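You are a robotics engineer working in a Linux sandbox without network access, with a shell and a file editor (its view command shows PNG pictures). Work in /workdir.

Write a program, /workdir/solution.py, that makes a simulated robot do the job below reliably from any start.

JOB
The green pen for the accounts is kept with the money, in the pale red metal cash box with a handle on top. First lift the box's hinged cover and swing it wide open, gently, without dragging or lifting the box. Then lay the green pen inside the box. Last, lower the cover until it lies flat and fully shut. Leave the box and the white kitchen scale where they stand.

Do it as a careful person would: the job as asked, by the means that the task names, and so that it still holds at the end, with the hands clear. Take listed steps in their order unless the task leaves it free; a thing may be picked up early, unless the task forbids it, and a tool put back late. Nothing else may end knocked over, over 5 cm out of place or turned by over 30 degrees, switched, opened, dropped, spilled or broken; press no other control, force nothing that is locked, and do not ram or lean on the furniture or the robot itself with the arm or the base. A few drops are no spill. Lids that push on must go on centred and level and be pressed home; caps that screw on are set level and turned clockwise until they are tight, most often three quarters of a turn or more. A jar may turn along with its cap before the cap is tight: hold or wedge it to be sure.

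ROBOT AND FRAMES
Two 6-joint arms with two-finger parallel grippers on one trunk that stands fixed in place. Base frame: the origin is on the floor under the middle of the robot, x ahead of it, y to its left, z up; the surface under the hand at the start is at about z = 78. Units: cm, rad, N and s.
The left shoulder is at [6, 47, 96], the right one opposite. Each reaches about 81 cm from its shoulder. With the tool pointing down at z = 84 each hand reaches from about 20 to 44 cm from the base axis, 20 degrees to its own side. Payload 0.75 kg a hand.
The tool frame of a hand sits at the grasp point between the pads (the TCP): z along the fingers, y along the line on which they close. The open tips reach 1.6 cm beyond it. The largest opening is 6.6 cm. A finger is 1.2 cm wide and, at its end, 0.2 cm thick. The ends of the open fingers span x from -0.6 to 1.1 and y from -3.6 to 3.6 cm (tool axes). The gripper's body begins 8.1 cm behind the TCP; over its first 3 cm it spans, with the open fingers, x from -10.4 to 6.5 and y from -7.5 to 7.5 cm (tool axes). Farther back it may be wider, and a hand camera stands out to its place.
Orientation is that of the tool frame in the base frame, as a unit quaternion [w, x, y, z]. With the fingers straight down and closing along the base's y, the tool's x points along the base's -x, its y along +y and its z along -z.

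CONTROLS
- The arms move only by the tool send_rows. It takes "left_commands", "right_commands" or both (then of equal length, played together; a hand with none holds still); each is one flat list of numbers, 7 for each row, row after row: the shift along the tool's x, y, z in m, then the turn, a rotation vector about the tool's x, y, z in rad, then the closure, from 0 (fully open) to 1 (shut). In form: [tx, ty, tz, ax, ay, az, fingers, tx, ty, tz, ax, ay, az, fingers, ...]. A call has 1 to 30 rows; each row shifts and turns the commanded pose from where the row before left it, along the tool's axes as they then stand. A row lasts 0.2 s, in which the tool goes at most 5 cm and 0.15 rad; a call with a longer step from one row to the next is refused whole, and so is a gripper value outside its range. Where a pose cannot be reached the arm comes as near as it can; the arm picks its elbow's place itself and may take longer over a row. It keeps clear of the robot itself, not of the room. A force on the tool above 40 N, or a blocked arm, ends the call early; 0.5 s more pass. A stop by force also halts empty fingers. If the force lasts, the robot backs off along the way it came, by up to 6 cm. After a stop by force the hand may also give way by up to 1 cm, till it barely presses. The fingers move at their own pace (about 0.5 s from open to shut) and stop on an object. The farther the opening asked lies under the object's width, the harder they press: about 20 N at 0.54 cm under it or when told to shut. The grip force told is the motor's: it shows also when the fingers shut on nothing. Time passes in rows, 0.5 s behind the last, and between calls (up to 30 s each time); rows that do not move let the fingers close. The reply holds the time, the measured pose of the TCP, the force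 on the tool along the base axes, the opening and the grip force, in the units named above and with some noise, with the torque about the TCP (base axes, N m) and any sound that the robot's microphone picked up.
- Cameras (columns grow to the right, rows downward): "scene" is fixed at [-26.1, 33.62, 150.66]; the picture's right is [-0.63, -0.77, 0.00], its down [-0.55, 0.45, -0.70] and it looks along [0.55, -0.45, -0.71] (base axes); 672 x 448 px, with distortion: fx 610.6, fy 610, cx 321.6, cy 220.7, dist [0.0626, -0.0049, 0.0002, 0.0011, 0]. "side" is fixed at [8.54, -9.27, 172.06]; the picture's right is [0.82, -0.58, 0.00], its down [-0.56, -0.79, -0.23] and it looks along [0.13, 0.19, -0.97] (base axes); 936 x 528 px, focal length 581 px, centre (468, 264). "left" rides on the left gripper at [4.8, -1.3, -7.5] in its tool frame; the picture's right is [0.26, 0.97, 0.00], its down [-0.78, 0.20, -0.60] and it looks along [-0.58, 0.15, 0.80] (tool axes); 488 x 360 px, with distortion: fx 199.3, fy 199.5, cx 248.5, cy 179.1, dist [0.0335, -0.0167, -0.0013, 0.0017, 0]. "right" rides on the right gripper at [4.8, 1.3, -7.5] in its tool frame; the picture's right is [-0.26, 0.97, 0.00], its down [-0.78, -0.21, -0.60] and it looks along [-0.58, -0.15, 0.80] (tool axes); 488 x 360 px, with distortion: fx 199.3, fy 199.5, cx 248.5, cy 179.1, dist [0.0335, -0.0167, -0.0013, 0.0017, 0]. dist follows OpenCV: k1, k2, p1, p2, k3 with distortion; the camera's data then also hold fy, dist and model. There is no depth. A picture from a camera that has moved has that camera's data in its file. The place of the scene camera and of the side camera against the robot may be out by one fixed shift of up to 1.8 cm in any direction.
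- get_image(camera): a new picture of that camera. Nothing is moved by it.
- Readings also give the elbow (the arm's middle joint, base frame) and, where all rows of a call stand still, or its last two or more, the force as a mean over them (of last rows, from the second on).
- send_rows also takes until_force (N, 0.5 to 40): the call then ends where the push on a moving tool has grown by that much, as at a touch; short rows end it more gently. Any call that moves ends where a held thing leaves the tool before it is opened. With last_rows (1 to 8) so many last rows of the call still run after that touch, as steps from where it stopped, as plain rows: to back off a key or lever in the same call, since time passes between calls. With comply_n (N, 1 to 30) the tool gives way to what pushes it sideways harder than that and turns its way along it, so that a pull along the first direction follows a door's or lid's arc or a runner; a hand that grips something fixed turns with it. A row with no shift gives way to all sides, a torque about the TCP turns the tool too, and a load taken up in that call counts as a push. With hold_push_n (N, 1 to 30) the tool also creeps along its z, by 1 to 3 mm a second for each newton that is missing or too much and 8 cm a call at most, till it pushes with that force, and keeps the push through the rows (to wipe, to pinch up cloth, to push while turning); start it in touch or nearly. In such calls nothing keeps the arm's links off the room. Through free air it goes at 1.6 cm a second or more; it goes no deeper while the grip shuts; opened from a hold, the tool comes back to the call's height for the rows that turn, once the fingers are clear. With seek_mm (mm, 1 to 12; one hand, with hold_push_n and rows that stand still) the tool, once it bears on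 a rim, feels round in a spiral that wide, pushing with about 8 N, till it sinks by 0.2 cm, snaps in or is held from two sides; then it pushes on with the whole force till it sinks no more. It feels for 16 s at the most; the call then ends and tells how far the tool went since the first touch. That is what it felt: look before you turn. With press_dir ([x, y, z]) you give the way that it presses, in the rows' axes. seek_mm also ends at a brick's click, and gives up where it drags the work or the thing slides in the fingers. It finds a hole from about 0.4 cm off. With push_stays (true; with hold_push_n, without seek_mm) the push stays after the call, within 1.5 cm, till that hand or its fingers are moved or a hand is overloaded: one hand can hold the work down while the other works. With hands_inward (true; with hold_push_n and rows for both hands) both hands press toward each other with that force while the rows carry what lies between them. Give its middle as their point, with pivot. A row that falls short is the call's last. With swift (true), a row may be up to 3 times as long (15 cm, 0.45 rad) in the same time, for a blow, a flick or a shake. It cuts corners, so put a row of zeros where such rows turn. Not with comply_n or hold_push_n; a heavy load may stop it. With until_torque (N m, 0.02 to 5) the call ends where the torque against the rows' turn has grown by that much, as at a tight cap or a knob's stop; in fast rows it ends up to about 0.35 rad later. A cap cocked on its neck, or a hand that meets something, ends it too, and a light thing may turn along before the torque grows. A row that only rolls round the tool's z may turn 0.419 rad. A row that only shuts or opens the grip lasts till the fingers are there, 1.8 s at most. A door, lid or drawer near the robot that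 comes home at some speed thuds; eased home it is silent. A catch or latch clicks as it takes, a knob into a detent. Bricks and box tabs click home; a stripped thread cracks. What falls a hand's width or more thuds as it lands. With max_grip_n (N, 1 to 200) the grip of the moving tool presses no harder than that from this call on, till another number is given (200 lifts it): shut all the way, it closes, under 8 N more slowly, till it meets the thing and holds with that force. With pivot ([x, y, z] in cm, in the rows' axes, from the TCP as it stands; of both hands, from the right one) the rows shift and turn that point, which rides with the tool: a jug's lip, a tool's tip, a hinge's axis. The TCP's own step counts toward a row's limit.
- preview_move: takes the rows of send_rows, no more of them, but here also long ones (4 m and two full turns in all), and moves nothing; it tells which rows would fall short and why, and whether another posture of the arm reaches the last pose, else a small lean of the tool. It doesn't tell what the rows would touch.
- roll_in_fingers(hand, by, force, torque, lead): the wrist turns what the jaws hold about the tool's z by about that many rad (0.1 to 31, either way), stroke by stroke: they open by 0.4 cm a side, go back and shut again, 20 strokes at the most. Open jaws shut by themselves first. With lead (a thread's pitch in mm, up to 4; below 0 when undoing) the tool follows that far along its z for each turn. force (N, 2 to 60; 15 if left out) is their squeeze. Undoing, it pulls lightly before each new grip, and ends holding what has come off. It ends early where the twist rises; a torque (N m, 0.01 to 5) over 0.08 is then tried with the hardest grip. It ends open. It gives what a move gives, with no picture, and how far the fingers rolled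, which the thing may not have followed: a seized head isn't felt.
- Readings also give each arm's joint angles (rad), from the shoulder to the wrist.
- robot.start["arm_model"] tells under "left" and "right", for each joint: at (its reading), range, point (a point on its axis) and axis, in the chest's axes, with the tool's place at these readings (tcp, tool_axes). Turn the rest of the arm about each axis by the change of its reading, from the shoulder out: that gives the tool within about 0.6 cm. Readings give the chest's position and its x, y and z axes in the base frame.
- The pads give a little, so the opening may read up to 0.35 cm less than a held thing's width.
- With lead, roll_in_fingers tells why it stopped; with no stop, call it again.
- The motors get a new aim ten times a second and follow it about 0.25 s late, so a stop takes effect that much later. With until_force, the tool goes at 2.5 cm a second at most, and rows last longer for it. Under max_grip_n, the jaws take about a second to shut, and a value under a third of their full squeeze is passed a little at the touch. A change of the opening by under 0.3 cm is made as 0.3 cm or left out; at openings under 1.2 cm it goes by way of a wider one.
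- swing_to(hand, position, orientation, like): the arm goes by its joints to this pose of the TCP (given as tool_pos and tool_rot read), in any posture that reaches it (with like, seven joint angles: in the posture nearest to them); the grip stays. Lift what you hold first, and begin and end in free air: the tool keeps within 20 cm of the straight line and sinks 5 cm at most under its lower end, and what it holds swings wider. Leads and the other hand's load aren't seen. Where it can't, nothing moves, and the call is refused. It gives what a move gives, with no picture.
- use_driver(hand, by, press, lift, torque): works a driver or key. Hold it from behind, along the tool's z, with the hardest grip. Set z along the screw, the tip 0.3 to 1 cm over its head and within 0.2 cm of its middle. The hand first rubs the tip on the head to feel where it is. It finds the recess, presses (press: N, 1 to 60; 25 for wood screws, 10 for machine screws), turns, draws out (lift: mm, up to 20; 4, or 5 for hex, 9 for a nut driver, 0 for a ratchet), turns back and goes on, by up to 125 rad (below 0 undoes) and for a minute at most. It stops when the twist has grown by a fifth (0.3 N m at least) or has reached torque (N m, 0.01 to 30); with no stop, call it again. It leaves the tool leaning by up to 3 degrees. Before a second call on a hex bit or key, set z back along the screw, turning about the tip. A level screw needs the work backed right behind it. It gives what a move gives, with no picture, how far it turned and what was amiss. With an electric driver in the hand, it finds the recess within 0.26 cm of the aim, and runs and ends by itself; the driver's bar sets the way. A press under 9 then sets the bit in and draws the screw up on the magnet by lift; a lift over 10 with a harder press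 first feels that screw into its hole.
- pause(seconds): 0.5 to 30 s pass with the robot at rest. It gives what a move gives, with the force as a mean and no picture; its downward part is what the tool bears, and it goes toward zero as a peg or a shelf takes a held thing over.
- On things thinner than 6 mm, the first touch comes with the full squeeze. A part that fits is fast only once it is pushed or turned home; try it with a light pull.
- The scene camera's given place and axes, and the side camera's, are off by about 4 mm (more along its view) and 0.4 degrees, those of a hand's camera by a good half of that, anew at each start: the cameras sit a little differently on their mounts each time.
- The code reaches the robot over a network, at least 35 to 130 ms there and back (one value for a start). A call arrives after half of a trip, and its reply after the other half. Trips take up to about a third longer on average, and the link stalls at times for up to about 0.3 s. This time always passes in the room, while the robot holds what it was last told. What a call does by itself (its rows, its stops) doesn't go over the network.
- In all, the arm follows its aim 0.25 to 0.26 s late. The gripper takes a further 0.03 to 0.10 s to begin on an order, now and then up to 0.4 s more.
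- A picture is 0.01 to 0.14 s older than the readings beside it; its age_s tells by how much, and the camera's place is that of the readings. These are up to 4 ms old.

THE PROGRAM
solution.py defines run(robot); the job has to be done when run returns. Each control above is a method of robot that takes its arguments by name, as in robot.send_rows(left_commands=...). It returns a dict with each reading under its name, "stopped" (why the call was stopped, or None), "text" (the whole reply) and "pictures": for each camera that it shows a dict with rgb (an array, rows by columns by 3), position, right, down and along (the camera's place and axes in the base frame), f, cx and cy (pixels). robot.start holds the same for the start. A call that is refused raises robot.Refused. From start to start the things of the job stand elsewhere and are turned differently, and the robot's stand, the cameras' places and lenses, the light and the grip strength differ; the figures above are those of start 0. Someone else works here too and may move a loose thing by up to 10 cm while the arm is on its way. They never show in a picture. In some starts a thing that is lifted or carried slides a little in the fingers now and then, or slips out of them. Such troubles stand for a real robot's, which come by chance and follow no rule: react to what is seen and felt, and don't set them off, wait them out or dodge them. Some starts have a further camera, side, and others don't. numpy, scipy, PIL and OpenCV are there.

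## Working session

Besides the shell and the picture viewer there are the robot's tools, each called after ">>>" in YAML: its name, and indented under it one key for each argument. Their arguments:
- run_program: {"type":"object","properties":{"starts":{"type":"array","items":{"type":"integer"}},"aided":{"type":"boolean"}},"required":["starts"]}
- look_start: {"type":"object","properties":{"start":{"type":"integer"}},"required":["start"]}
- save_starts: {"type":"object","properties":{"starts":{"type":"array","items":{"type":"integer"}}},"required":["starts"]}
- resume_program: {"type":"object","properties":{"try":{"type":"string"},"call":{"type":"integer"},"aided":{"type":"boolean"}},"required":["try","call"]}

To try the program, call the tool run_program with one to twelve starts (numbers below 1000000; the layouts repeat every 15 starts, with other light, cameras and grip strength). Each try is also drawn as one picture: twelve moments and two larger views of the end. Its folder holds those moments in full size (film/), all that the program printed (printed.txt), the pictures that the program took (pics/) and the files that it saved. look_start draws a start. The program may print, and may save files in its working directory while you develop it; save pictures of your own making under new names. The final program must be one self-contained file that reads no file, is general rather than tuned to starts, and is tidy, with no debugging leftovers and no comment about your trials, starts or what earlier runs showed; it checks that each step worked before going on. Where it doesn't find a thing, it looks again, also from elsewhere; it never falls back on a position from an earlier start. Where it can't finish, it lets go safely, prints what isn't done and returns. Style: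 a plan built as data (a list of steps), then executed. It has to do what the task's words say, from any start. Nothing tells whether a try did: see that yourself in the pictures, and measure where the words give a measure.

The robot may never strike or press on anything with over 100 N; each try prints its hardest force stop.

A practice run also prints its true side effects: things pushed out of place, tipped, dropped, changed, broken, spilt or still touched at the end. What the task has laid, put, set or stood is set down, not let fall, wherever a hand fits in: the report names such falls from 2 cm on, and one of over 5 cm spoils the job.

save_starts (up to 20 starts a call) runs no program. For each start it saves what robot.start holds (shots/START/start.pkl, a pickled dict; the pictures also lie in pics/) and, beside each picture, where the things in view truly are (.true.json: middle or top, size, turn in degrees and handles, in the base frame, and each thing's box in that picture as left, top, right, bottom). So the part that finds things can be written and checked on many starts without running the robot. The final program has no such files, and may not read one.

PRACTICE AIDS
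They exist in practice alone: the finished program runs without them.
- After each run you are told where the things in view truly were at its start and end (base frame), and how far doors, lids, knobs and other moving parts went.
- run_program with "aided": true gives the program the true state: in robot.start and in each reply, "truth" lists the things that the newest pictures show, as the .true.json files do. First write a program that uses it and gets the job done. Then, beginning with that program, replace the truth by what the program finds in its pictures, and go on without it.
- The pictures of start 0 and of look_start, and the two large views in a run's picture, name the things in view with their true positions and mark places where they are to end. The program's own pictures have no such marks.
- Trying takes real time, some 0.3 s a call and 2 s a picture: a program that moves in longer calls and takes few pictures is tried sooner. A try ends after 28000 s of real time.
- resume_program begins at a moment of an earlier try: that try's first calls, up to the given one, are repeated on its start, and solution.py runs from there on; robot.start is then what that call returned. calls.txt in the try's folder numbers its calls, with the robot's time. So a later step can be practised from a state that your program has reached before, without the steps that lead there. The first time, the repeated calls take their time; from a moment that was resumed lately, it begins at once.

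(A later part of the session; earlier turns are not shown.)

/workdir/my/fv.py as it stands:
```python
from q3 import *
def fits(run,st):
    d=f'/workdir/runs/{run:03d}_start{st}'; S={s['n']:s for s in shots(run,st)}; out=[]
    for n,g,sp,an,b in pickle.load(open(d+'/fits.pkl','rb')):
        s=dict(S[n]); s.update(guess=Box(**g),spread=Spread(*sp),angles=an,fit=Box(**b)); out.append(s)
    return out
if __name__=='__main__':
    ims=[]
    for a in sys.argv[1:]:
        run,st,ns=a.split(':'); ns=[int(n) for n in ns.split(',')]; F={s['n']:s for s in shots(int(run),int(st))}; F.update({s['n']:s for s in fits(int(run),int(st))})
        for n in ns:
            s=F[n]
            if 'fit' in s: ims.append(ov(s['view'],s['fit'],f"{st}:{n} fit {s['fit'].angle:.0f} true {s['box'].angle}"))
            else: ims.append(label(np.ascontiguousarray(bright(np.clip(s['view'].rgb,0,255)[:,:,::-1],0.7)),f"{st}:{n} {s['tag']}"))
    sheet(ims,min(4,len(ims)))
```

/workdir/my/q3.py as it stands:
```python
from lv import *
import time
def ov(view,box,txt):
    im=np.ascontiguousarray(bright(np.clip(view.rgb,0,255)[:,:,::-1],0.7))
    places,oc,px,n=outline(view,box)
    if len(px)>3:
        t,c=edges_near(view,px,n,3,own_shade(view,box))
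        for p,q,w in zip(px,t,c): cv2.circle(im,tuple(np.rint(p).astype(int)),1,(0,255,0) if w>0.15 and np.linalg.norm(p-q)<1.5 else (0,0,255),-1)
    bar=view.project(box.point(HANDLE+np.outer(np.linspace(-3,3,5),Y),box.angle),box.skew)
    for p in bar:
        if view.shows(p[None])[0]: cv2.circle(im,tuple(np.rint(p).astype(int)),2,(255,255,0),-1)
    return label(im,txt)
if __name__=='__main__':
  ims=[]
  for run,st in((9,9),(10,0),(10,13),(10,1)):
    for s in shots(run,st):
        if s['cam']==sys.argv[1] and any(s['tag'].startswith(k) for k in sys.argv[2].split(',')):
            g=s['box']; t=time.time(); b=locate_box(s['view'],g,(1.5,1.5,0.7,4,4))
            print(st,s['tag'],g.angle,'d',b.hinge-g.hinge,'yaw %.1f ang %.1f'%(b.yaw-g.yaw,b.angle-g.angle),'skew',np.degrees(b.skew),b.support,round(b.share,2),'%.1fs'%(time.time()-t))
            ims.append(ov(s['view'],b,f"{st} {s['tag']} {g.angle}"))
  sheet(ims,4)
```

>>> run_program:
  starts: [61,67,72,75,76,78,80,81]
  aided: true

```text
start 61: the program ran to its end; ended at 237 s after 184 calls; force stops 0; side effects: none; picture: runs/021_start61/film.png
truly, at the start (base frame, cm): cash box lid middle [39.9, -1.9, 84.7], turned to -0.0 degrees (shut 0.0, open 100.0); pen middle [29.9, -10.6, 78.5], turned -88.0 degrees; fenugreek drawer middle [53.2, -23.4, 111.9], slid to 0.0 (shut 0.0, open 11.3); pepper drawer middle [53.2, -23.4, 102.4], slid to 0.0 (shut 0.0, open 11.3); cardamom drawer middle [53.2, -11.1, 111.9], slid to 0.0 (shut 0.0, open 11.3); coriander drawer middle [53.2, -11.1, 102.4], slid to 0.0 (shut 0.0, open 11.3); cumin drawer middle [53.2, 1.2, 102.4], slid to 0.0 (shut 0.0, open 11.3); cloves drawer middle [53.2, 1.2, 111.9], slid to 0.0 (shut 0.0, open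 11.3); turmeric drawer middle [53.2, 13.5, 102.4], slid to 0.0 (shut 0.0, open 11.3); curry powder drawer middle [53.2, 13.5, 111.9], slid to 0.0 (shut 0.0, open 11.3); peanuts drawer middle [53.2, -23.4, 121.4], slid to 0.0 (shut 0.0, open 11.3); dried anchovies drawer middle [53.2, -11.1, 121.4], slid to 0.0 (shut 0.0, open 11.3); sugar drawer middle [53.2, 1.2, 121.4], slid to 0.0 (shut 0.0, open 11.3); salt drawer middle [53.2, 13.5, 121.4], slid to 0.0 (shut 0.0, open 11.3); cash box middle [40.0, -1.9, 81.0], turned -90.0 degrees; kitchen scale tare button middle [41.4, -30.4, 79.9], slid to -0.0 (shut 0.0, open 0.2)
truly, at the end (base frame, cm): cash box lid middle [39.2, -1.7, 84.7], turned to -0.0 degrees (shut 0.0, open 100.0); pen middle [39.0, -3.2, 79.0], turned -90.0 degrees; kitchen scale tare button middle [41.4, -30.4, 79.9], slid to -0.0 (shut 0.0, open 0.2); coconut jam can middle [47.0, 30.2, 84.0], turned -81.0 degrees; sweet corn can middle [47.1, 38.1, 84.0], turned -95.0 degrees; turmeric drawer middle [53.2, 13.5, 102.4], slid to 0.0 (shut 0.0, open 11.3); lychees can middle [38.1, 54.6, 84.0], turned -98.0 degrees; curry powder drawer middle [53.2, 13.5, 111.9], slid to 0.0 (shut 0.0, open 11.3); pepper drawer middle [53.2, -23.4, 102.4], slid to 0.0 (shut 0.0, open 11.3); lychees can middle [47.0, 46.5, 84.0], turned -81.0 degrees; fenugreek drawer middle [53.2, -23.4, 111.9], slid to 0.0 (shut 0.0, open 11.3); salt drawer middle [53.2, 13.5, 121.4], slid to 0.0 (shut 0.0, open 11.3)
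truly, parts that move: cash box lid turns from 0 (shut) to 100 (open) degrees: -0 at the start, -0 to 92.8 on the way, -0 at the end; fenugreek drawer slides from 0 (shut) to 113 (open) mm: 0 at the start, 0 to 0 on the way, 0 at the end; pepper drawer slides from 0 (shut) to 113 (open) mm: 0 at the start, 0 to 0 on the way, 0 at the end; cardamom drawer slides from 0 (shut) to 113 (open) mm: 0 at the start, 0 to 0 on the way, 0 at the end; coriander drawer slides from 0 (shut) to 113 (open) mm: 0 at the start, 0 to 0 on the way, 0 at the end; cumin drawer slides from 0 (shut) to 113 (open) mm: 0 at the start, 0 to 0 on the way, 0 at the end; cloves drawer slides from 0 (shut) to 113 (open) mm: 0 at the start, 0 to 0 on the way, 0 at the end; turmeric drawer slides from 0 (shut) to 113 (open) mm: 0 at the start, 0 to 0 on the way, 0 at the end
Done: the green pen is in the box and the cover is shut.

start 67: the program ran to its end; ended at 229 s after 175 calls; force stops 0; side effects: none; picture: runs/021_start67/film.png
truly, at the start (base frame, cm): cash box lid middle [39.9, -1.6, 84.7], turned to -0.0 degrees (shut 0.0, open 100.0); pen middle [27.9, -19.4, 78.5], turned 128.0 degrees; fenugreek drawer middle [53.2, -23.5, 111.9], slid to 0.0 (shut 0.0, open 11.3); cardamom drawer middle [53.2, -11.2, 111.9], slid to 0.0 (shut 0.0, open 11.3); pepper drawer middle [53.2, -23.5, 102.4], slid to 0.0 (shut 0.0, open 11.3); turmeric drawer middle [53.2, 13.4, 102.4], slid to 0.0 (shut 0.0, open 11.3); fenugreek packet middle [55.0, -23.5, 110.4], turned -90.0 degrees; curry powder drawer middle [53.2, 13.4, 111.9], slid to 0.0 (shut 0.0, open 11.3); coriander drawer middle [53.2, -11.2, 102.4], slid to 0.0 (shut 0.0, open 11.3); peanuts drawer middle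 [53.2, -23.5, 121.4], slid to 0.0 (shut 0.0, open 11.3); cardamom packet middle [55.0, -11.2, 110.4], turned -90.0 degrees; cumin drawer middle [53.2, 1.1, 102.4], slid to 0.0 (shut 0.0, open 11.3); cloves drawer middle [53.2, 1.1, 111.9], slid to 0.0 (shut 0.0, open 11.3); dried anchovies drawer middle [53.2, -11.2, 121.4], slid to 0.0 (shut 0.0, open 11.3); curry powder packet middle [55.0, 13.4, 110.4], turned -90.0 degrees; cloves packet middle [55.0, 1.1, 110.4], turned -90.0 degrees
truly, at the end (base frame, cm): cash box lid middle [39.6, -1.2, 84.7], turned to -0.0 degrees (shut 0.0, open 100.0); pen middle [39.9, -2.1, 79.0], turned 89.0 degrees; kitchen scale tare button middle [41.4, -30.1, 79.9], slid to -0.0 (shut 0.0, open 0.2); coconut jam can middle [47.0, 30.2, 84.0], turned -81.0 degrees; sweet corn can middle [47.1, 38.1, 84.0], turned -95.0 degrees; lychees can middle [38.1, 54.6, 84.0], turned -98.0 degrees; turmeric drawer middle [53.2, 13.4, 102.4], slid to 0.0 (shut 0.0, open 11.3); curry powder drawer middle [53.2, 13.4, 111.9], slid to 0.0 (shut 0.0, open 11.3); lychees can middle [47.0, 46.5, 84.0], turned -81.0 degrees; pepper drawer middle [53.2, -23.5, 102.4], slid to 0.0 (shut 0.0, open 11.3); curry powder packet middle [55.0, 13.4, 110.4], turned -90.0 degrees; fenugreek drawer middle [53.2, -23.5, 111.9], slid to 0.0 (shut 0.0, open 11.3); salt drawer middle [53.2, 13.4, 121.4], slid to 0.0 (shut 0.0, open 11.3)
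truly, parts that move: cash box lid turns from 0 (shut) to 100 (open) degrees: -0 at the start, -0 to 92.1 on the way, -0 at the end; fenugreek drawer slides from 0 (shut) to 113 (open) mm: 0 at the start, 0 to 0 on the way, 0 at the end; cardamom drawer slides from 0 (shut) to 113 (open) mm: 0 at the start, 0 to 0 on the way, 0 at the end; pepper drawer slides from 0 (shut) to 113 (open) mm: 0 at the start, 0 to 0 on the way, 0 at the end; turmeric drawer slides from 0 (shut) to 113 (open) mm: 0 at the start, 0 to 0 on the way, 0 at the end; curry powder drawer slides from 0 (shut) to 113 (open) mm: 0 at the start, 0 to 0 on the way, 0 at the end; coriander drawer slides from 0 (shut) to 113 (open) mm: 0 at the start, 0 to 0 on the way, 0 at the end; peanuts drawer slides from 0 (shut) to 113 (open) mm: 0 at the start, 0 to 0 on the way, 0 at the end
Done: the green pen is in the box and the cover is shut.

start 72: the program ran to its end; ended at 262 s after 211 calls; force stops 1, the hardest at 47 N; side effects: none; picture: runs/021_start72/film.png
truly, at the start (base frame, cm): cash box lid middle [39.9, -11.1, 84.7], turned to -0.0 degrees (shut 0.0, open 100.0); pen middle [28.2, -41.3, 78.5], turned 84.0 degrees; nasi lemak packet middle [41.5, 51.4, 114.3]; nasi lemak packet middle [41.7, 62.1, 114.3]; packet tray middle [47.0, 57.0, 113.1], turned -90.0 degrees; nasi lemak packet middle [52.2, 51.5, 114.3]; dried anchovies drawer middle [53.2, -31.2, 121.4], slid to 0.0 (shut 0.0, open 11.3); cardamom drawer middle [53.2, -31.2, 111.9], slid to 0.0 (shut 0.0, open 11.3); nasi lemak packet middle [52.1, 62.1, 114.3]; dried anchovies packet middle [55.0, -31.2, 119.9], turned -90.0 degrees; nasi lemak packet middle [41.7, 72.7, 114.3]; sugar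 drawer middle [53.2, -18.9, 121.4], slid to 0.0 (shut 0.0, open 11.3); sesame drawer middle [53.2, -31.2, 130.9], slid to 0.0 (shut 0.0, open 11.3); peanuts drawer middle [53.2, -43.5, 121.4], slid to 0.0 (shut 0.0, open 11.3); cloves drawer middle [53.2, -18.9, 111.9], slid to 0.0 (shut 0.0, open 11.3); fenugreek drawer middle [53.2, -43.5, 111.9], slid to 0.0 (shut 0.0, open 11.3)
truly, at the end (base frame, cm): cash box lid middle [39.7, -11.3, 84.7], turned to -0.0 degrees (shut 0.0, open 100.0); pen middle [40.0, -12.2, 79.1], turned 85.0 degrees; lychees can middle [38.1, 34.6, 84.0], turned -98.0 degrees; evaporated milk can middle [37.9, 42.5, 84.0], turned -95.0 degrees; kitchen scale tare button middle [41.4, -39.6, 79.9], slid to -0.0 (shut 0.0, open 0.2); nasi lemak packet middle [41.5, 51.4, 114.3]; lychees can middle [47.0, 26.5, 84.0], turned -81.0 degrees; coconut jam can middle [37.9, 50.9, 84.0], turned -91.0 degrees; lychees can middle [47.2, 34.5, 84.0], turned -81.0 degrees; sweet corn can middle [47.1, 18.1, 84.0], turned -95.0 degrees; pepper drawer middle [53.2, -43.5, 102.4], slid to 0.0 (shut 0.0, open 11.3); coriander drawer middle [53.2, -31.2, 102.4], slid to 0.0 (shut 0.0, open 11.3); evaporated milk can middle [47.2, 42.6, 84.0], turned -82.0 degrees; fenugreek drawer middle [53.2, -43.5, 111.9], slid to 0.0 (shut 0.0, open 11.3); coconut jam can middle [47.0, 10.2, 84.0], turned -81.0 degrees; cardamom drawer middle [53.2, -31.2, 111.9], slid to 0.0 (shut 0.0, open 11.3)
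truly, parts that move: cash box lid turns from 0 (shut) to 100 (open) degrees: -0 at the start, -0 to 92.7 on the way, -0 at the end; dried anchovies drawer slides from 0 (shut) to 113 (open) mm: 0 at the start, 0 to 0 on the way, 0 at the end; cardamom drawer slides from 0 (shut) to 113 (open) mm: 0 at the start, 0 to 0 on the way, 0 at the end; sugar drawer slides from 0 (shut) to 113 (open) mm: 0 at the start, 0 to 0 on the way, 0 at the end; sesame drawer slides from 0 (shut) to 113 (open) mm: 0 at the start, 0 to 0 on the way, 0 at the end; peanuts drawer slides from 0 (shut) to 113 (open) mm: 0 at the start, 0 to 0 on the way, 0 at the end; cloves drawer slides from 0 (shut) to 113 (open) mm: 0 at the start, 0 to 0 on the way, 0 at the end; fenugreek drawer slides from 0 (shut) to 113 (open) mm: 0 at the start, 0 to 0 on the way, 0 at the end
Trouble in the step 'lay the green pen in the box': the right arm was stopped: stopped in row 1 (right hand): the force on the tool passed its limit at 47 N (the readings are from after the stop); the commanded pose is now the measured one
Done: the green pen is in the box and the cover is shut.

start 75: the program ran to its end; ended at 228 s after 181 calls; force stops 0; side effects: none; picture: runs/021_start75/film.png
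truly, at the start (base frame, cm): cash box lid middle [29.0, 11.0, 84.7], turned to -0.0 degrees (shut 0.0, open 100.0); pen middle [21.1, -6.0, 78.5], turned -90.0 degrees; coriander drawer middle [48.2, -6.1, 102.4], slid to 0.0 (shut 0.0, open 11.3); cardamom drawer middle [48.2, -6.1, 111.9], slid to 0.0 (shut 0.0, open 11.3); coriander packet middle [50.0, -6.1, 100.9]; cumin drawer middle [48.2, 6.2, 102.4], slid to 0.0 (shut 0.0, open 11.3); cloves drawer middle [48.2, 6.2, 111.9], slid to 0.0 (shut 0.0, open 11.3); pepper drawer middle [48.2, -18.4, 102.4], slid to 0.0 (shut 0.0, open 11.3); fenugreek drawer middle [48.2, -18.4, 111.9], slid to 0.0 (shut 0.0, open 11.3); dried anchovies drawer middle [48.2, -6.1, 121.4], slid to 0.0 (shut 0.0, open 11.3); curry powder drawer middle [48.2, 18.5, 111.9], slid to 0.0 (shut 0.0, open 11.3); sugar drawer middle [48.2, 6.2, 121.4], slid to 0.0 (shut 0.0, open 11.3); turmeric drawer middle [48.2, 18.5, 102.4], slid to 0.0 (shut 0.0, open 11.3); salt drawer middle [48.2, 18.5, 121.4], slid to 0.0 (shut 0.0, open 11.3); peanuts drawer middle [48.2, -18.4, 121.4], slid to 0.0 (shut 0.0, open 11.3); kitchen scale tare button middle [30.5, -17.5, 79.9], slid to -0.0 (shut 0.0, open 0.2)
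truly, at the end (base frame, cm): cash box lid middle [28.6, 11.1, 84.7], turned to -0.0 degrees (shut 0.0, open 100.0); pen middle [28.2, 10.3, 79.0], turned -88.0 degrees; cash box middle [28.8, 11.1, 81.0], turned -89.0 degrees; kitchen scale tare button middle [30.5, -17.5, 79.9], slid to -0.0 (shut 0.0, open 0.2); coconut jam can middle [42.0, 35.2, 84.0], turned -81.0 degrees; turmeric drawer middle [48.2, 18.5, 102.4], slid to 0.0 (shut 0.0, open 11.3); curry powder drawer middle [48.2, 18.5, 111.9], slid to 0.0 (shut 0.0, open 11.3); turmeric packet middle [50.0, 18.5, 100.9]; curry powder packet middle [50.0, 18.5, 110.4], turned -90.0 degrees; sweet corn can middle [42.1, 43.1, 84.0], turned -95.0 degrees; salt drawer middle [48.2, 18.5, 121.4], slid to 0.0 (shut 0.0, open 11.3); pepper drawer middle [48.2, -18.4, 102.4], slid to 0.0 (shut 0.0, open 11.3); cumin drawer middle [48.2, 6.2, 102.4], slid to 0.0 (shut 0.0, open 11.3); cloves drawer middle [48.2, 6.2, 111.9], slid to 0.0 (shut 0.0, open 11.3); fenugreek drawer middle [48.2, -18.4, 111.9], slid to 0.0 (shut 0.0, open 11.3); pepper packet middle [50.0, -18.4, 100.9]
truly, parts that move: cash box lid turns from 0 (shut) to 100 (open) degrees: -0 at the start, -0 to 95.8 on the way, -0 at the end; coriander drawer slides from 0 (shut) to 113 (open) mm: 0 at the start, 0 to 0 on the way, 0 at the end; cardamom drawer slides from 0 (shut) to 113 (open) mm: 0 at the start, 0 to 0 on the way, 0 at the end; cumin drawer slides from 0 (shut) to 113 (open) mm: 0 at the start, 0 to 0 on the way, 0 at the end; cloves drawer slides from 0 (shut) to 113 (open) mm: 0 at the start, 0 to 0 on the way, 0 at the end; pepper drawer slides from 0 (shut) to 113 (open) mm: 0 at the start, 0 to 0 on the way, 0 at the end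; fenugreek drawer slides from 0 (shut) to 113 (open) mm: 0 at the start, 0 to 0 on the way, 0 at the end; dried anchovies drawer slides from 0 (shut) to 113 (open) mm: 0 at the start, 0 to 0 on the way, 0 at the end
Done: the green pen is in the box and the cover is shut.

start 76: the program ran to its end; ended at 231 s after 189 calls; force stops 0; side effects: none; picture: runs/021_start76/film.png
truly, at the start (base frame, cm): cash box lid middle [39.9, -1.9, 84.7], turned to -0.0 degrees (shut 0.0, open 100.0); pen middle [29.9, -10.6, 78.5], turned -88.0 degrees; curry powder drawer middle [53.2, 13.5, 111.9], slid to 0.0 (shut 0.0, open 11.3); turmeric drawer middle [53.2, 13.5, 102.4], slid to 0.0 (shut 0.0, open 11.3); cloves drawer middle [53.2, 1.2, 111.9], slid to 0.0 (shut 0.0, open 11.3); cardamom drawer middle [53.2, -11.1, 111.9], slid to 0.0 (shut 0.0, open 11.3); cumin drawer middle [53.2, 1.2, 102.4], slid to 0.0 (shut 0.0, open 11.3); coriander drawer middle [53.2, -11.1, 102.4], slid to 0.0 (shut 0.0, open 11.3); salt drawer middle [53.2, 13.5, 121.4], slid to 0.0 (shut 0.0, open 11.3); fenugreek drawer middle [53.2, -23.4, 111.9], slid to 0.0 (shut 0.0, open 11.3); dried anchovies drawer middle [53.2, -11.1, 121.4], slid to 0.0 (shut 0.0, open 11.3); sugar drawer middle [53.2, 1.2, 121.4], slid to 0.0 (shut 0.0, open 11.3); salt packet middle [55.0, 13.5, 119.9], turned -90.0 degrees; pepper drawer middle [53.2, -23.4, 102.4], slid to 0.0 (shut 0.0, open 11.3); sugar packet middle [55.0, 1.1, 119.9], turned -90.0 degrees; peanuts drawer middle [53.2, -23.4, 121.4], slid to 0.0 (shut 0.0, open 11.3)
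truly, at the end (base frame, cm): cash box lid middle [39.4, -1.9, 84.7], turned to -0.0 degrees (shut 0.0, open 100.0); pen middle [39.3, -3.3, 79.1], turned -90.0 degrees; kitchen scale tare button middle [41.4, -30.4, 79.9], slid to -0.0 (shut 0.0, open 0.2); coconut jam can middle [47.0, 30.2, 84.0], turned -81.0 degrees; sweet corn can middle [47.1, 38.1, 84.0], turned -95.0 degrees; turmeric drawer middle [53.2, 13.5, 102.4], slid to 0.0 (shut 0.0, open 11.3); lychees can middle [38.1, 54.6, 84.0], turned -98.0 degrees; curry powder drawer middle [53.2, 13.5, 111.9], slid to 0.0 (shut 0.0, open 11.3); lychees can middle [47.0, 46.5, 84.0], turned -81.0 degrees; pepper drawer middle [53.2, -23.4, 102.4], slid to 0.0 (shut 0.0, open 11.3); fenugreek drawer middle [53.2, -23.4, 111.9], slid to 0.0 (shut 0.0, open 11.3); salt drawer middle [53.2, 13.5, 121.4], slid to 0.0 (shut 0.0, open 11.3)
truly, parts that move: cash box lid turns from 0 (shut) to 100 (open) degrees: -0 at the start, -0 to 91.2 on the way, -0 at the end; curry powder drawer slides from 0 (shut) to 113 (open) mm: 0 at the start, 0 to 0 on the way, 0 at the end; turmeric drawer slides from 0 (shut) to 113 (open) mm: 0 at the start, 0 to 0 on the way, 0 at the end; cloves drawer slides from 0 (shut) to 113 (open) mm: 0 at the start, 0 to 0 on the way, 0 at the end; cardamom drawer slides from 0 (shut) to 113 (open) mm: 0 at the start, 0 to 0 on the way, 0 at the end; cumin drawer slides from 0 (shut) to 113 (open) mm: 0 at the start, 0 to 0 on the way, 0 at the end; coriander drawer slides from 0 (shut) to 113 (open) mm: 0 at the start, 0 to 0 on the way, 0 at the end; salt drawer slides from 0 (shut) to 113 (open) mm: 0 at the start, 0 to 0 on the way, 0 at the end
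Done: the green pen is in the box and the cover is shut.

start 78: the program ran to its end; ended at 275 s after 217 calls; force stops 0; side effects: none; picture: runs/021_start78/film.png
truly, at the start (base frame, cm): cash box lid middle [49.9, -0.1, 84.7], turned to -0.0 degrees (shut 0.0, open 100.0); pen middle [37.8, -23.5, 78.5], turned -124.0 degrees; fenugreek drawer middle [63.2, -23.4, 111.9], slid to 0.0 (shut 0.0, open 11.3); cardamom drawer middle [63.2, -11.1, 111.9], slid to 0.0 (shut 0.0, open 11.3); peanuts drawer middle [63.2, -23.4, 121.4], slid to 0.0 (shut 0.0, open 11.3); pepper drawer middle [63.2, -23.4, 102.4], slid to 0.0 (shut 0.0, open 11.3); cash box middle [50.0, -0.1, 81.0], turned -90.0 degrees; dried anchovies drawer middle [63.2, -11.1, 121.4], slid to 0.0 (shut 0.0, open 11.3); coriander drawer middle [63.2, -11.1, 102.4], slid to 0.0 (shut 0.0, open 11.3); turmeric drawer middle [63.2, 13.5, 102.4], slid to 0.0 (shut 0.0, open 11.3); cumin drawer middle [63.2, 1.2, 102.4], slid to 0.0 (shut 0.0, open 11.3); curry powder drawer middle [63.2, 13.5, 111.9], slid to 0.0 (shut 0.0, open 11.3); cloves drawer middle [63.2, 1.2, 111.9], slid to 0.0 (shut 0.0, open 11.3); toasted coconut drawer middle [63.2, -23.4, 130.9], slid to 0.0 (shut 0.0, open 11.3); salt drawer middle [63.2, 13.5, 121.4], slid to 0.0 (shut 0.0, open 11.3); sugar drawer middle [63.2, 1.2, 121.4], slid to 0.0 (shut 0.0, open 11.3)
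truly, at the end (base frame, cm): cash box lid middle [49.3, 0.0, 84.7], turned to -0.0 degrees (shut 0.0, open 100.0); pen middle [48.8, -0.8, 79.0], turned -89.0 degrees; kitchen scale tare button middle [51.4, -28.6, 79.9], slid to -0.0 (shut 0.0, open 0.2)
truly, parts that move: cash box lid turns from 0 (shut) to 100 (open) degrees: -0 at the start, -0 to 92.6 on the way, -0 at the end; fenugreek drawer slides from 0 (shut) to 113 (open) mm: 0 at the start, 0 to 0 on the way, 0 at the end; cardamom drawer slides from 0 (shut) to 113 (open) mm: 0 at the start, 0 to 0 on the way, 0 at the end; peanuts drawer slides from 0 (shut) to 113 (open) mm: 0 at the start, 0 to 0 on the way, 0 at the end; pepper drawer slides from 0 (shut) to 113 (open) mm: 0 at the start, 0 to 0 on the way, 0 at the end; dried anchovies drawer slides from 0 (shut) to 113 (open) mm: 0 at the start, 0 to 0 on the way, 0 at the end; coriander drawer slides from 0 (shut) to 113 (open) mm: 0 at the start, 0 to 0 on the way, 0 at the end; turmeric drawer slides from 0 (shut) to 113 (open) mm: 0 at the start, 0 to 0 on the way, 0 at the end
Trouble in the step 'lay the green pen in the box': the fingers missed the pen
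Done: the green pen is in the box and the cover is shut.

start 80: the program ran to its end; ended at 228 s after 184 calls; force stops 0; side effects: none; picture: runs/021_start80/film.png
truly, at the start (base frame, cm): cash box lid middle [39.9, 8.8, 84.7], turned to -0.0 degrees (shut 0.0, open 100.0); pen middle [32.4, -12.4, 78.5], turned 66.0 degrees; coriander drawer middle [53.2, -11.1, 102.4], slid to 0.0 (shut 0.0, open 11.3); cardamom drawer middle [53.2, -11.1, 111.9], slid to 0.0 (shut 0.0, open 11.3); curry powder drawer middle [53.2, 13.5, 111.9], slid to 0.0 (shut 0.0, open 11.3); salt drawer middle [53.2, 13.5, 121.4], slid to 0.0 (shut 0.0, open 11.3); cumin drawer middle [53.2, 1.2, 102.4], slid to 0.0 (shut 0.0, open 11.3); cloves drawer middle [53.2, 1.2, 111.9], slid to 0.0 (shut 0.0, open 11.3); turmeric drawer middle [53.2, 13.5, 102.4], slid to 0.0 (shut 0.0, open 11.3); pepper drawer middle [53.2, -23.4, 102.4], slid to 0.0 (shut 0.0, open 11.3); fenugreek drawer middle [53.2, -23.4, 111.9], slid to 0.0 (shut 0.0, open 11.3); dried anchovies drawer middle [53.2, -11.1, 121.4], slid to 0.0 (shut 0.0, open 11.3); sugar drawer middle [53.2, 1.2, 121.4], slid to 0.0 (shut 0.0, open 11.3); dried anchovies packet middle [55.0, -11.1, 119.9], turned -90.0 degrees; kitchen scale tare button middle [41.4, -19.7, 79.9], slid to -0.0 (shut 0.0, open 0.2); sago drawer middle [53.2, 13.5, 130.9], slid to 0.0 (shut 0.0, open 11.3)
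truly, at the end (base frame, cm): cash box lid middle [39.8, 9.1, 84.7], turned to -0.0 degrees (shut 0.0, open 100.0); pen middle [39.7, 7.6, 79.1], turned 88.0 degrees; coconut jam can middle [47.0, 30.2, 84.0], turned -81.0 degrees; cash box middle [40.0, 9.1, 81.0], turned -90.0 degrees; sweet corn can middle [47.1, 38.1, 84.0], turned -95.0 degrees; kitchen scale tare button middle [41.4, -19.7, 79.9], slid to -0.0 (shut 0.0, open 0.2); turmeric drawer middle [53.2, 13.5, 102.4], slid to 0.0 (shut 0.0, open 11.3); lychees can middle [38.1, 54.6, 84.0], turned -98.0 degrees; curry powder drawer middle [53.2, 13.5, 111.9], slid to 0.0 (shut 0.0, open 11.3); lychees can middle [47.0, 46.5, 84.0], turned -81.0 degrees; pepper drawer middle [53.2, -23.4, 102.4], slid to 0.0 (shut 0.0, open 11.3); fenugreek drawer middle [53.2, -23.4, 111.9], slid to 0.0 (shut 0.0, open 11.3)
truly, parts that move: cash box lid turns from 0 (shut) to 100 (open) degrees: -0 at the start, -0 to 90.8 on the way, -0 at the end; coriander drawer slides from 0 (shut) to 113 (open) mm: 0 at the start, 0 to 0 on the way, 0 at the end; cardamom drawer slides from 0 (shut) to 113 (open) mm: 0 at the start, 0 to 0 on the way, 0 at the end; curry powder drawer slides from 0 (shut) to 113 (open) mm: 0 at the start, 0 to 0 on the way, 0 at the end; salt drawer slides from 0 (shut) to 113 (open) mm: 0 at the start, 0 to 0 on the way, 0 at the end; cumin drawer slides from 0 (shut) to 113 (open) mm: 0 at the start, 0 to 0 on the way, 0 at the end; cloves drawer slides from 0 (shut) to 113 (open) mm: 0 at the start, 0 to 0 on the way, 0 at the end; turmeric drawer slides from 0 (shut) to 113 (open) mm: 0 at the start, 0 to 0 on the way, 0 at the end
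Done: the green pen is in the box and the cover is shut.

start 81: the program ran to its end; ended at 144 s after 42 calls; force stops 0; side effects: none; picture: runs/021_start81/film.png
truly, at the start (base frame, cm): cash box lid middle [29.6, 11.0, 84.7], turned to -0.0 degrees (shut 0.0, open 100.0); pen middle [24.1, -19.1, 78.5], turned 67.0 degrees; curry powder drawer middle [48.2, 18.5, 111.9], slid to 0.0 (shut 0.0, open 11.3); salt drawer middle [48.2, 18.5, 121.4], slid to 0.0 (shut 0.0, open 11.3); turmeric drawer middle [48.2, 18.5, 102.4], slid to 0.0 (shut 0.0, open 11.3); cloves drawer middle [48.2, 6.2, 111.9], slid to 0.0 (shut 0.0, open 11.3); coriander drawer middle [48.2, -6.1, 102.4], slid to 0.0 (shut 0.0, open 11.3); cardamom drawer middle [48.2, -6.1, 111.9], slid to 0.0 (shut 0.0, open 11.3); sugar drawer middle [48.2, 6.2, 121.4], slid to 0.0 (shut 0.0, open 11.3); cloves packet middle [50.0, 6.1, 110.4], turned -90.0 degrees; turmeric packet middle [50.0, 18.5, 100.9]; pepper drawer middle [48.2, -18.4, 102.4], slid to 0.0 (shut 0.0, open 11.3); cardamom packet middle [50.0, -6.1, 110.4], turned -90.0 degrees; sugar packet middle [50.0, 6.1, 119.9], turned -90.0 degrees; coriander packet middle [50.0, -6.1, 100.9]; fenugreek drawer middle [48.2, -18.4, 111.9], slid to 0.0 (shut 0.0, open 11.3)
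truly, at the end (base frame, cm): cash box lid middle [29.6, 11.0, 84.7], turned to -0.0 degrees (shut 0.0, open 100.0); pen middle [24.1, -19.1, 78.5], turned 67.0 degrees; cash box middle [29.7, 11.0, 81.0], turned -90.0 degrees; coconut jam can middle [42.0, 35.2, 84.0], turned -81.0 degrees; turmeric drawer middle [48.2, 18.5, 102.4], slid to 0.0 (shut 0.0, open 11.3); kitchen scale tare button middle [31.1, -17.5, 79.9], slid to -0.0 (shut 0.0, open 0.2); curry powder drawer middle [48.2, 18.5, 111.9], slid to 0.0 (shut 0.0, open 11.3); turmeric packet middle [50.0, 18.5, 100.9]; curry powder packet middle [50.0, 18.5, 110.4], turned -90.0 degrees; sweet corn can middle [42.1, 43.1, 84.0], turned -95.0 degrees; salt drawer middle [48.2, 18.5, 121.4], slid to 0.0 (shut 0.0, open 11.3); cumin drawer middle [48.2, 6.2, 102.4], slid to 0.0 (shut 0.0, open 11.3); pepper drawer middle [48.2, -18.4, 102.4], slid to 0.0 (shut 0.0, open 11.3); cloves drawer middle [48.2, 6.2, 111.9], slid to 0.0 (shut 0.0, open 11.3); fenugreek drawer middle [48.2, -18.4, 111.9], slid to 0.0 (shut 0.0, open 11.3); cumin packet middle [50.0, 6.2, 100.9]
truly, parts that move: cash box lid turns from 0 (shut) to 100 (open) degrees: -0 at the start, -0 to -0 on the way, -0 at the end; curry powder drawer slides from 0 (shut) to 113 (open) mm: 0 at the start, 0 to 0 on the way, 0 at the end; salt drawer slides from 0 (shut) to 113 (open) mm: 0 at the start, 0 to 0 on the way, 0 at the end; turmeric drawer slides from 0 (shut) to 113 (open) mm: 0 at the start, 0 to 0 on the way, 0 at the end; cloves drawer slides from 0 (shut) to 113 (open) mm: 0 at the start, 0 to 0 on the way, 0 at the end; coriander drawer slides from 0 (shut) to 113 (open) mm: 0 at the start, 0 to 0 on the way, 0 at the end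; cardamom drawer slides from 0 (shut) to 113 (open) mm: 0 at the start, 0 to 0 on the way, 0 at the end; sugar drawer slides from 0 (shut) to 113 (open) mm: 0 at the start, 0 to 0 on the way, 0 at the end
Trouble in the step 'see how its cover stands': the box is not where it was seen
Trouble in the step 'see how its cover stands': the box is not where it was seen
Trouble in the step 'see how its cover stands': the box is not where it was seen
Trouble in the step 'see how its cover stands': the box is not where it was seen
Trouble in the step 'see how its cover stands': the box is not where it was seen
Trouble in the step 'see how its cover stands': the box is not where it was seen
Trouble in the step 'see how its cover stands': the box is not where it was seen
Trouble in the step 'see how its cover stands': the box is not where it was seen
Not done: see how its cover stands; lift the cover by its handle; swing the cover wide open; lay the green pen in the box; lower the cover; shut the cover; take the hands clear.
```

```bash
cd /workdir/my; python3 sm.py 21; grep -H '!!' ../runs/021_*/out.txt | cut -c1-160; head -14 ../runs/021_start81/out.txt | cut -c1-150; echo; sed -n '/look_into_box/,/lay_pen/p' ../runs/021_start72/out.txt | cut -c1-170; echo; sed -n '/look_into_box/,/lay_pen/p' ../runs/021_start78/out.txt | cut -c1-170; python3 fv.py 21:81:6,11,16
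```

```text
021_start61 moved [-0.6  0.3] up 0.0 tilt 0 drop 0 F 26 {'lift_cover': 0.9, 'shut_cover': 1.0} [] weak ['36:61/0.64', '45:69/0.69', '45:69/0.68', '45:86/0.59', '45:71/0.43', '140:75/0.61', '143:84/0.62'] off ['45:-1.7/30.5', '45:18.6/30.5', '45:37.1/30.5', '45:38.1/30.5', '45:90.1/30.5']
021_start67 moved [-0.2  0.4] up 0.0 tilt 0 drop 0 F 26 {'lift_cover': 0.9} [] weak [] off []
021_start72 moved [-0.1 -0.1] up 0.0 tilt 0 drop 0 F 27 {'lift_cover': 1.3, 'shut_cover': 0.5} [] weak ['175:66/0.75'] off ['97:101.3/92.6', '145:95.5/92.7']
021_start75 moved [-0.3  0.2] up 0.0 tilt 0 drop 0 F 23 {'lift_cover': 0.8, 'shut_cover': 0.3} [] weak [] off []
021_start76 moved [-0.4  0.1] up 0.0 tilt 0 drop 0 F 25 {'lift_cover': 0.6, 'shut_cover': 1.1} [] weak ['147:86/0.64'] off ['6:2.8/-0.0']
021_start78 moved [-0.5  0.3] up 0.0 tilt 0 drop 1 F 30 {'lift_cover': 0.5, 'shut_cover': 1.0} [] weak ['53:78/0.65'] off []
021_start80 moved [0.  0.3] up 0.0 tilt 0 drop 0 F 29 {'lift_cover': 0.6, 'shut_cover': 0.4} [] weak [] off []
021_start81 moved [0. 0.] up 0.0 tilt 0 drop 0 F 14 {} [] weak ['6:0/0.00', '6:0/0.00', '6:0/0.00', '6:0/0.00', '6:0/0.00', '6:0/0.00', '6:0/0.00', '6:2/0.02', '11:0/0.00', '11:0/0.00', '11:0/0.00', '11:0/0.00', '11:0/0.00', '11:0/0.00', '11:2/0.01', '11:10/0.07', '16:0/0.00', '16:0/0.00', '16:0/0.00', '16:0/0.00', '16:0/0.00', '16:0/0.00', '16:0/0.00', '16:0/0.00', '21:0/0.00', '21:0/0.00', '21:0/0.00', '21:0/0.00', '21:0/0.00', '21:0/0.00', '21:0/0.00', '21:0/0.00', '26:0/0.00', '26:0/0.00', '26:0/0.00', '26:0/0.00', '26:0/0.00', '26:0/0.00', '26:0/0.00', '26:0/0.00', '31:0/0.00', '31:0/0.00', '31:0/0.00', '31:0/0.00', '31:0/0.00', '31:0/0.00', '31:0/0.00', '31:0/0.00', '36:0/0.00', '36:0/0.00', '36:0/0.00', '36:0/0.00', '36:0/0.00', '36:0/0.00', '36:0/0.00',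 '36:0/0.00', '41:0/0.00', '41:0/0.00', '41:0/0.00', '41:0/0.00', '41:0/0.00', '41:0/0.00', '41:1/0.01', '41:3/0.03'] off ['6:15.4/-0.0', '6:30.0/-0.0', '6:43.1/-0.0', '6:59.8/-0.0', '6:75.0/-0.0', '6:92.5/-0.0', '11:15.3/-0.0', '11:30.0/-0.0', '11:43.0/-0.0', '11:60.1/-0.0', '11:74.0/-0.0', '11:88.6/-0.0', '16:15.3/-0.0', '16:30.0/-0.0', '16:42.9/-0.0', '16:59.9/-0.0', '16:75.0/-0.0', '16:90.1/-0.0', '21:15.3/-0.0', '21:30.0/-0.0', '21:42.9/-0.0', '21:60.0/-0.0', '21:75.0/-0.0', '21:90.3/-0.0', '26:15.4/-0.0', '26:30.0/-0.0', '26:43.3/-0.0', '26:59.9/-0.0', '26:76.4/-0.0', '26:90.1/-0.0', '31:15.4/-0.0', '31:30.0/-0.0', '31:43.0/-0.0', '31:59.9/-0.0', '31:75.0/-0.0', '31:90.1/-0.0', '36:15.3/-0.0', '36:30.0/-0.0', '36:45.2/-0.0', '36:60.0/-0.0', '36:76.3/-0.0', '36:90.1/-0.0', '41:15.4/-0.0', '41:30.0/-0.0', '41:43.0/-0.0', '41:59.9/-0.0', '41:74.2/-0.0', '41:92.4/-0.0']
../runs/021_start72/out.txt:!! 91 grip_pen ['stopped in row 1 (right hand): the force on the tool passed its limit at 47 N (the readings are from after the stop
4 find_box t=7 w 6.6 6.6 fork None | lid -0.0 box [36.8, 11.0] 0 pen ([24.1, -19.1, 78.5], 67.0, 0)
   6 fit d[ 1.03 -0.44 -0.01] yaw 0.0 ang 0.0 (-0.0) skew[ 0.  0. -0.] 0 0.00 BAD
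   6 fit d[ 1.03 -0.44 -0.01] yaw 0.0 ang 0.0 (-0.0) skew[ 0.  0. -0.] 0 0.00 BAD
   6 fit d[ 1.14 -0.44  0.04] yaw 0.0 ang 15.4 (-0.0) skew[-0.   0.2  0. ] 0 0.00 BAD
   6 fit d[ 1.03 -0.44 -0.01] yaw 0.0 ang 30.0 (-0.0) skew[ 0.  0. -0.] 0 0.00 BAD
   6 fit d[ 0.63 -0.44 -0.26] yaw 0.0 ang 43.1 (-0.0) skew[-0.3 -0.6  0.2] 0 0.00 BAD
   6 fit d[ 0.61 -0.53 -0.18] yaw 0.0 ang 59.8 (-0.0) skew[ 0.  -1.   0.1] 0 0.00 BAD
   6 fit d[ 0.62 -0.44 -0.2 ] yaw 0.0 ang 75.0 (-0.0) skew[ 0.  -1.1 -0. ] 0 0.00 BAD
   6 fit d[2.1  1.19 0.55] yaw 0.1 ang 92.5 (-0.0) skew[ 1.2  2.4 -3.2] 2 0.02 BAD
6 watch_box t=13 w 6.6 6.6 fork None | lid -0.0 box [36.8, 11.0] 0 pen ([24.1, -19.1, 78.5], 67.0, 0)
PRINT 6 Trouble in the step 'see how its cover stands': the box is not where it was seen
9 find_box t=23 w 6.6 6.6 fork None | lid -0.0 box [36.8, 11.0] 0 pen ([24.1, -19.1, 78.5], 67.0, 0)
   11 fit d[ 1.03 -0.44 -0.01] yaw 0.1 ang 0.0 (-0.0) skew[-0.  0. -0.] 0 0.00 BAD
   11 fit d[ 1.03 -0.44 -0.01] yaw 0.1 ang 0.0 (-0.0) skew[-0.  0. -0.] 0 0.00 BAD

68 look_into_box t=92 w 6.56 6.56 fork None | lid 92.6 box [46.8, -11.2] 0 pen ([28.2, -41.3, 78.5], 84.0, 0)
   70 pens [(array([ 28.6 , -40.83,  78.22]), 82, 6.1, 0.6)] ([28.2, -41.3, 78.5], 84.0)
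70 find_pen t=95 w 6.56 6.56 fork None | lid 92.6 box [46.8, -11.2] 0 pen ([28.2, -41.3, 78.5], 84.0, 0)
   72 pens [(array([ 26.58, -41.74,  78.22]), 84, 7.9, 0.7)] ([28.2, -41.3, 78.5], 84.0)
   74 pens [(array([ 26.81, -41.32,  78.22]), 85, 8.0, 0.85)] ([28.2, -41.3, 78.5], 84.0)
   76 pens [(array([ 26.9 , -41.32,  78.22]), 85, 8.0, 0.79)] ([28.2, -41.3, 78.5], 84.0)
76 close_in_on_pen t=99 w 6.56 3.55 fork None | lid 92.6 box [46.8, -11.2] 0 pen ([28.2, -41.3, 78.5], 84.0, 0)
!! 91 grip_pen ['stopped in row 1 (right hand): the force on the tool passed its limit at 47 N (the readings are from after the stop); the commanded pose is now the measu
91 grip_pen t=112 w 6.56 0.0 fork None | lid 92.6 box [46.8, -11.2] 0 pen ([30.7, -35.2, 78.5], 84.0, 0)
91 pick_up_pen t=112 w 6.56 0.0 fork None | lid 92.6 box [46.8, -11.2] 0 pen ([30.7, -35.2, 78.5], 84.0, 0)
PRINT 91 Trouble in the step 'lay the green pen in the box': the right arm was stopped: stopped in row 1 (right hand): the force on the tool passed its limit at 47 N (the
94 raise_right t=116 w 6.56 2.24 fork None | lid 92.6 box [46.8, -11.2] 0 pen ([30.7, -35.2, 78.5], 84.0, 0)
95 rest_right t=119 w 6.56 6.54 fork None | lid 92.6 box [46.8, -11.2] 0 pen ([30.7, -35.2, 78.5], 84.0, 0)
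   97 fit d[ 1.06 -0.12  0.73] yaw -0.0 ang 101.3 (92.6) skew[ 0.2 -2.5 -1.9] 157 0.92 
97 watch_box t=122 w 6.56 6.54 fork None | lid 92.6 box [46.8, -11.2] 0 pen ([30.7, -35.2, 78.5], 84.0, 0)
98 rest_hands t=126 w 6.56 6.54 fork None | lid 92.6 box [46.8, -11.2] 0 pen ([30.7, -35.2, 78.5], 84.0, 0)
   102 fit d[ 0.44  0.55 -0.31] yaw -0.0 ang 92.7 (92.6) skew[ 5.3  3.9 -7.1] 208 0.95 
   103 pens [] ([30.7, -35.2, 78.5], 84.0)
103 look_into_box t=130 w 6.56 6.54 fork None | lid 92.6 box [46.8, -11.2] 0 pen ([30.7, -35.2, 78.5], 84.0, 0)
   105 pens [(array([ 31.04, -35.7 ,  78.19]), 82, 8.0, 0.79)] ([30.7, -35.2, 78.5], 84.0)
105 find_pen t=133 w 6.56 6.54 fork None | lid 92.6 box [46.8, -11.2] 0 pen ([30.7, -35.2, 78.5], 84.0, 0)
   107 pens [(array([ 29.65, -35.64,  78.19]), 84, 7.9, 0.73)] ([30.7, -35.2, 78.5], 84.0)
   109 pens [(array([ 29.75, -35.07,  78.19]), 85, 8.1, 0.68)] ([30.7, -35.2, 78.5], 84.0)
   111 pens [(array([ 29.8 , -35.07,  78.19]), 85, 8.0, 0.66)] ([30.7, -35.2, 78.5], 84.0)
111 close_in_on_pen t=136 w 6.56 3.55 fork None | lid 92.6 box [46.8, -11.2] 0 pen ([30.7, -35.2, 78.5], 84.0, 0)
125 grip_pen t=149 w 6.56 1.14 fork None | lid 92.6 box [46.8, -11.2] 0 pen ([31.1, -35.3, 78.5], 81.0, 1)
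128 pick_up_pen t=153 w 6.56 1.14 fork None | lid 92.6 box [46.8, -11.2] 0 pen ([35.8, -34.9, 82.1], 82.0, 4)
130 raise_right t=156 w 6.56 1.14 fork None | lid 92.6 box [46.8, -11.2] 0 pen ([35.8, -34.6, 88.5], 83.0, 5)
138 raise_right t=168 w 6.56 2.14 fork None | lid 92.7 box [46.8, -11.2] 0 pen ([39.8, -12.2, 79.1], 84.0, 18)
   141 fit d[ 0.45  0.54 -0.28] yaw -0.0 ang 92.7 (92.7) skew[ 5.5  3.9 -7.1] 200 0.93 
   142 pens [(array([ 40.15, -11.32,  78.82]), 83, 8.3, 0.79)] ([39.8, -12.2, 79.1], 84.0)
142 lay_pen t=170 w 6.56 6.56 fork None | lid 92.7 box [46.8, -11.2] 0 pen ([39.8, -12.2, 79.1], 84.0, 18)

70 look_into_box t=92 w 6.6 6.56 fork None | lid 92.5 box [57.0, 0.2] 0 pen ([37.8, -23.5, 78.5], -124.0, 0)
   72 pens [(array([ 38.26, -23.24,  79.33]), 56, 7.7, -0.62)] ([37.8, -23.5, 78.5], -124.0)
72 find_pen t=95 w 6.6 6.56 fork None | lid 92.5 box [57.0, 0.2] 0 pen ([37.8, -23.5, 78.5], -124.0, 0)
   75 pens [(array([ 38.39, -23.58,  79.33]), 55, 7.9, -0.92)] ([37.8, -23.5, 78.5], -124.0)
   77 pens [(array([ 38.14, -23.83,  79.33]), 55, 7.8, -0.91)] ([37.8, -23.5, 78.5], -124.0)
77 close_in_on_pen t=99 w 6.6 3.6 fork None | lid 92.5 box [57.0, 0.2] 0 pen ([37.8, -23.5, 78.5], -124.0, 0)
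94 grip_pen t=116 w 6.6 0.08 fork None | lid 92.5 box [57.0, 0.2] 0 pen ([42.8, -23.6, 78.4], -124.0, 54)
94 pick_up_pen t=116 w 6.6 0.08 fork None | lid 92.5 box [57.0, 0.2] 0 pen ([42.8, -23.6, 78.4], -124.0, 54)
PRINT 94 Trouble in the step 'lay the green pen in the box': the fingers missed the pen
97 raise_right t=121 w 6.6 2.2 fork None | lid 92.5 box [57.0, 0.2] 0 pen ([42.8, -23.6, 78.4], -124.0, 54)
98 rest_right t=124 w 6.6 6.6 fork None | lid 92.5 box [57.0, 0.2] 0 pen ([42.8, -23.6, 78.4], -124.0, 54)
   100 fit d[ 1.    0.56 -0.91] yaw 0.2 ang 94.5 (92.5) skew[-1.2 -3.2 -1.5] 165 0.98 
100 watch_box t=126 w 6.6 6.6 fork None | lid 92.5 box [57.0, 0.2] 0 pen ([42.8, -23.6, 78.4], -124.0, 54)
101 rest_hands t=131 w 6.6 6.6 fork None | lid 92.5 box [57.0, 0.2] 0 pen ([42.8, -23.6, 78.4], -124.0, 54)
   105 fit d[0.25 0.54 0.81] yaw 0.2 ang 92.7 (92.5) skew[-2.  -0.4  1.4] 206 0.90 
   106 pens [] ([42.8, -23.6, 78.4], -124.0)
106 look_into_box t=136 w 6.6 6.6 fork None | lid 92.5 box [57.0, 0.2] 0 pen ([42.8, -23.6, 78.4], -124.0, 54)
   108 pens [(array([ 43.24, -23.16,  79.31]), 57, 7.8, -0.86)] ([42.8, -23.6, 78.4], -124.0)
108 find_pen t=139 w 6.6 6.6 fork None | lid 92.5 box [57.0, 0.2] 0 pen ([42.8, -23.6, 78.4], -124.0, 54)
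   111 pens [(array([ 43.47, -23.72,  79.31]), 56, 7.9, -0.86)] ([42.8, -23.6, 78.4], -124.0)
   113 pens [(array([ 43.18, -23.9 ,  79.31]), 55, 7.8, -0.74)] ([42.8, -23.6, 78.4], -124.0)
113 close_in_on_pen t=143 w 6.6 3.62 fork None | lid 92.5 box [57.0, 0.2] 0 pen ([42.8, -23.6, 78.4], -124.0, 54)
131 grip_pen t=160 w 6.6 0.92 fork None | lid 92.5 box [57.0, 0.2] 0 pen ([43.1, -23.6, 78.4], -123.0, 36)
134 pick_up_pen t=163 w 6.6 0.92 fork None | lid 92.5 box [57.0, 0.2] 0 pen ([43.0, -23.7, 81.3], -123.0, 35)
135 raise_right t=165 w 6.6 0.92 fork None | lid 92.5 box [57.0, 0.2] 0 pen ([43.5, -23.6, 88.0], -124.0, 36)
145 raise_right t=179 w 6.6 2.2 fork None | lid 92.6 box [57.0, 0.2] 0 pen ([49.1, -0.5, 79.0], -90.0, 54)
   148 fit d[0.26 0.54 0.89] yaw 0.2 ang 92.6 (92.6) skew[-1.9 -0.5  1.4] 209 0.92 
   149 pens [(array([49.37, -0.06, 79.99]), 89, 7.9, -0.95)] ([49.1, -0.5, 79.0], -90.0)
149 lay_pen t=181 w 6.6 6.6 fork None | lid 92.6 box [57.0, 0.2] 0 pen ([49.1, -0.5, 79.0], -90.0, 54)
```

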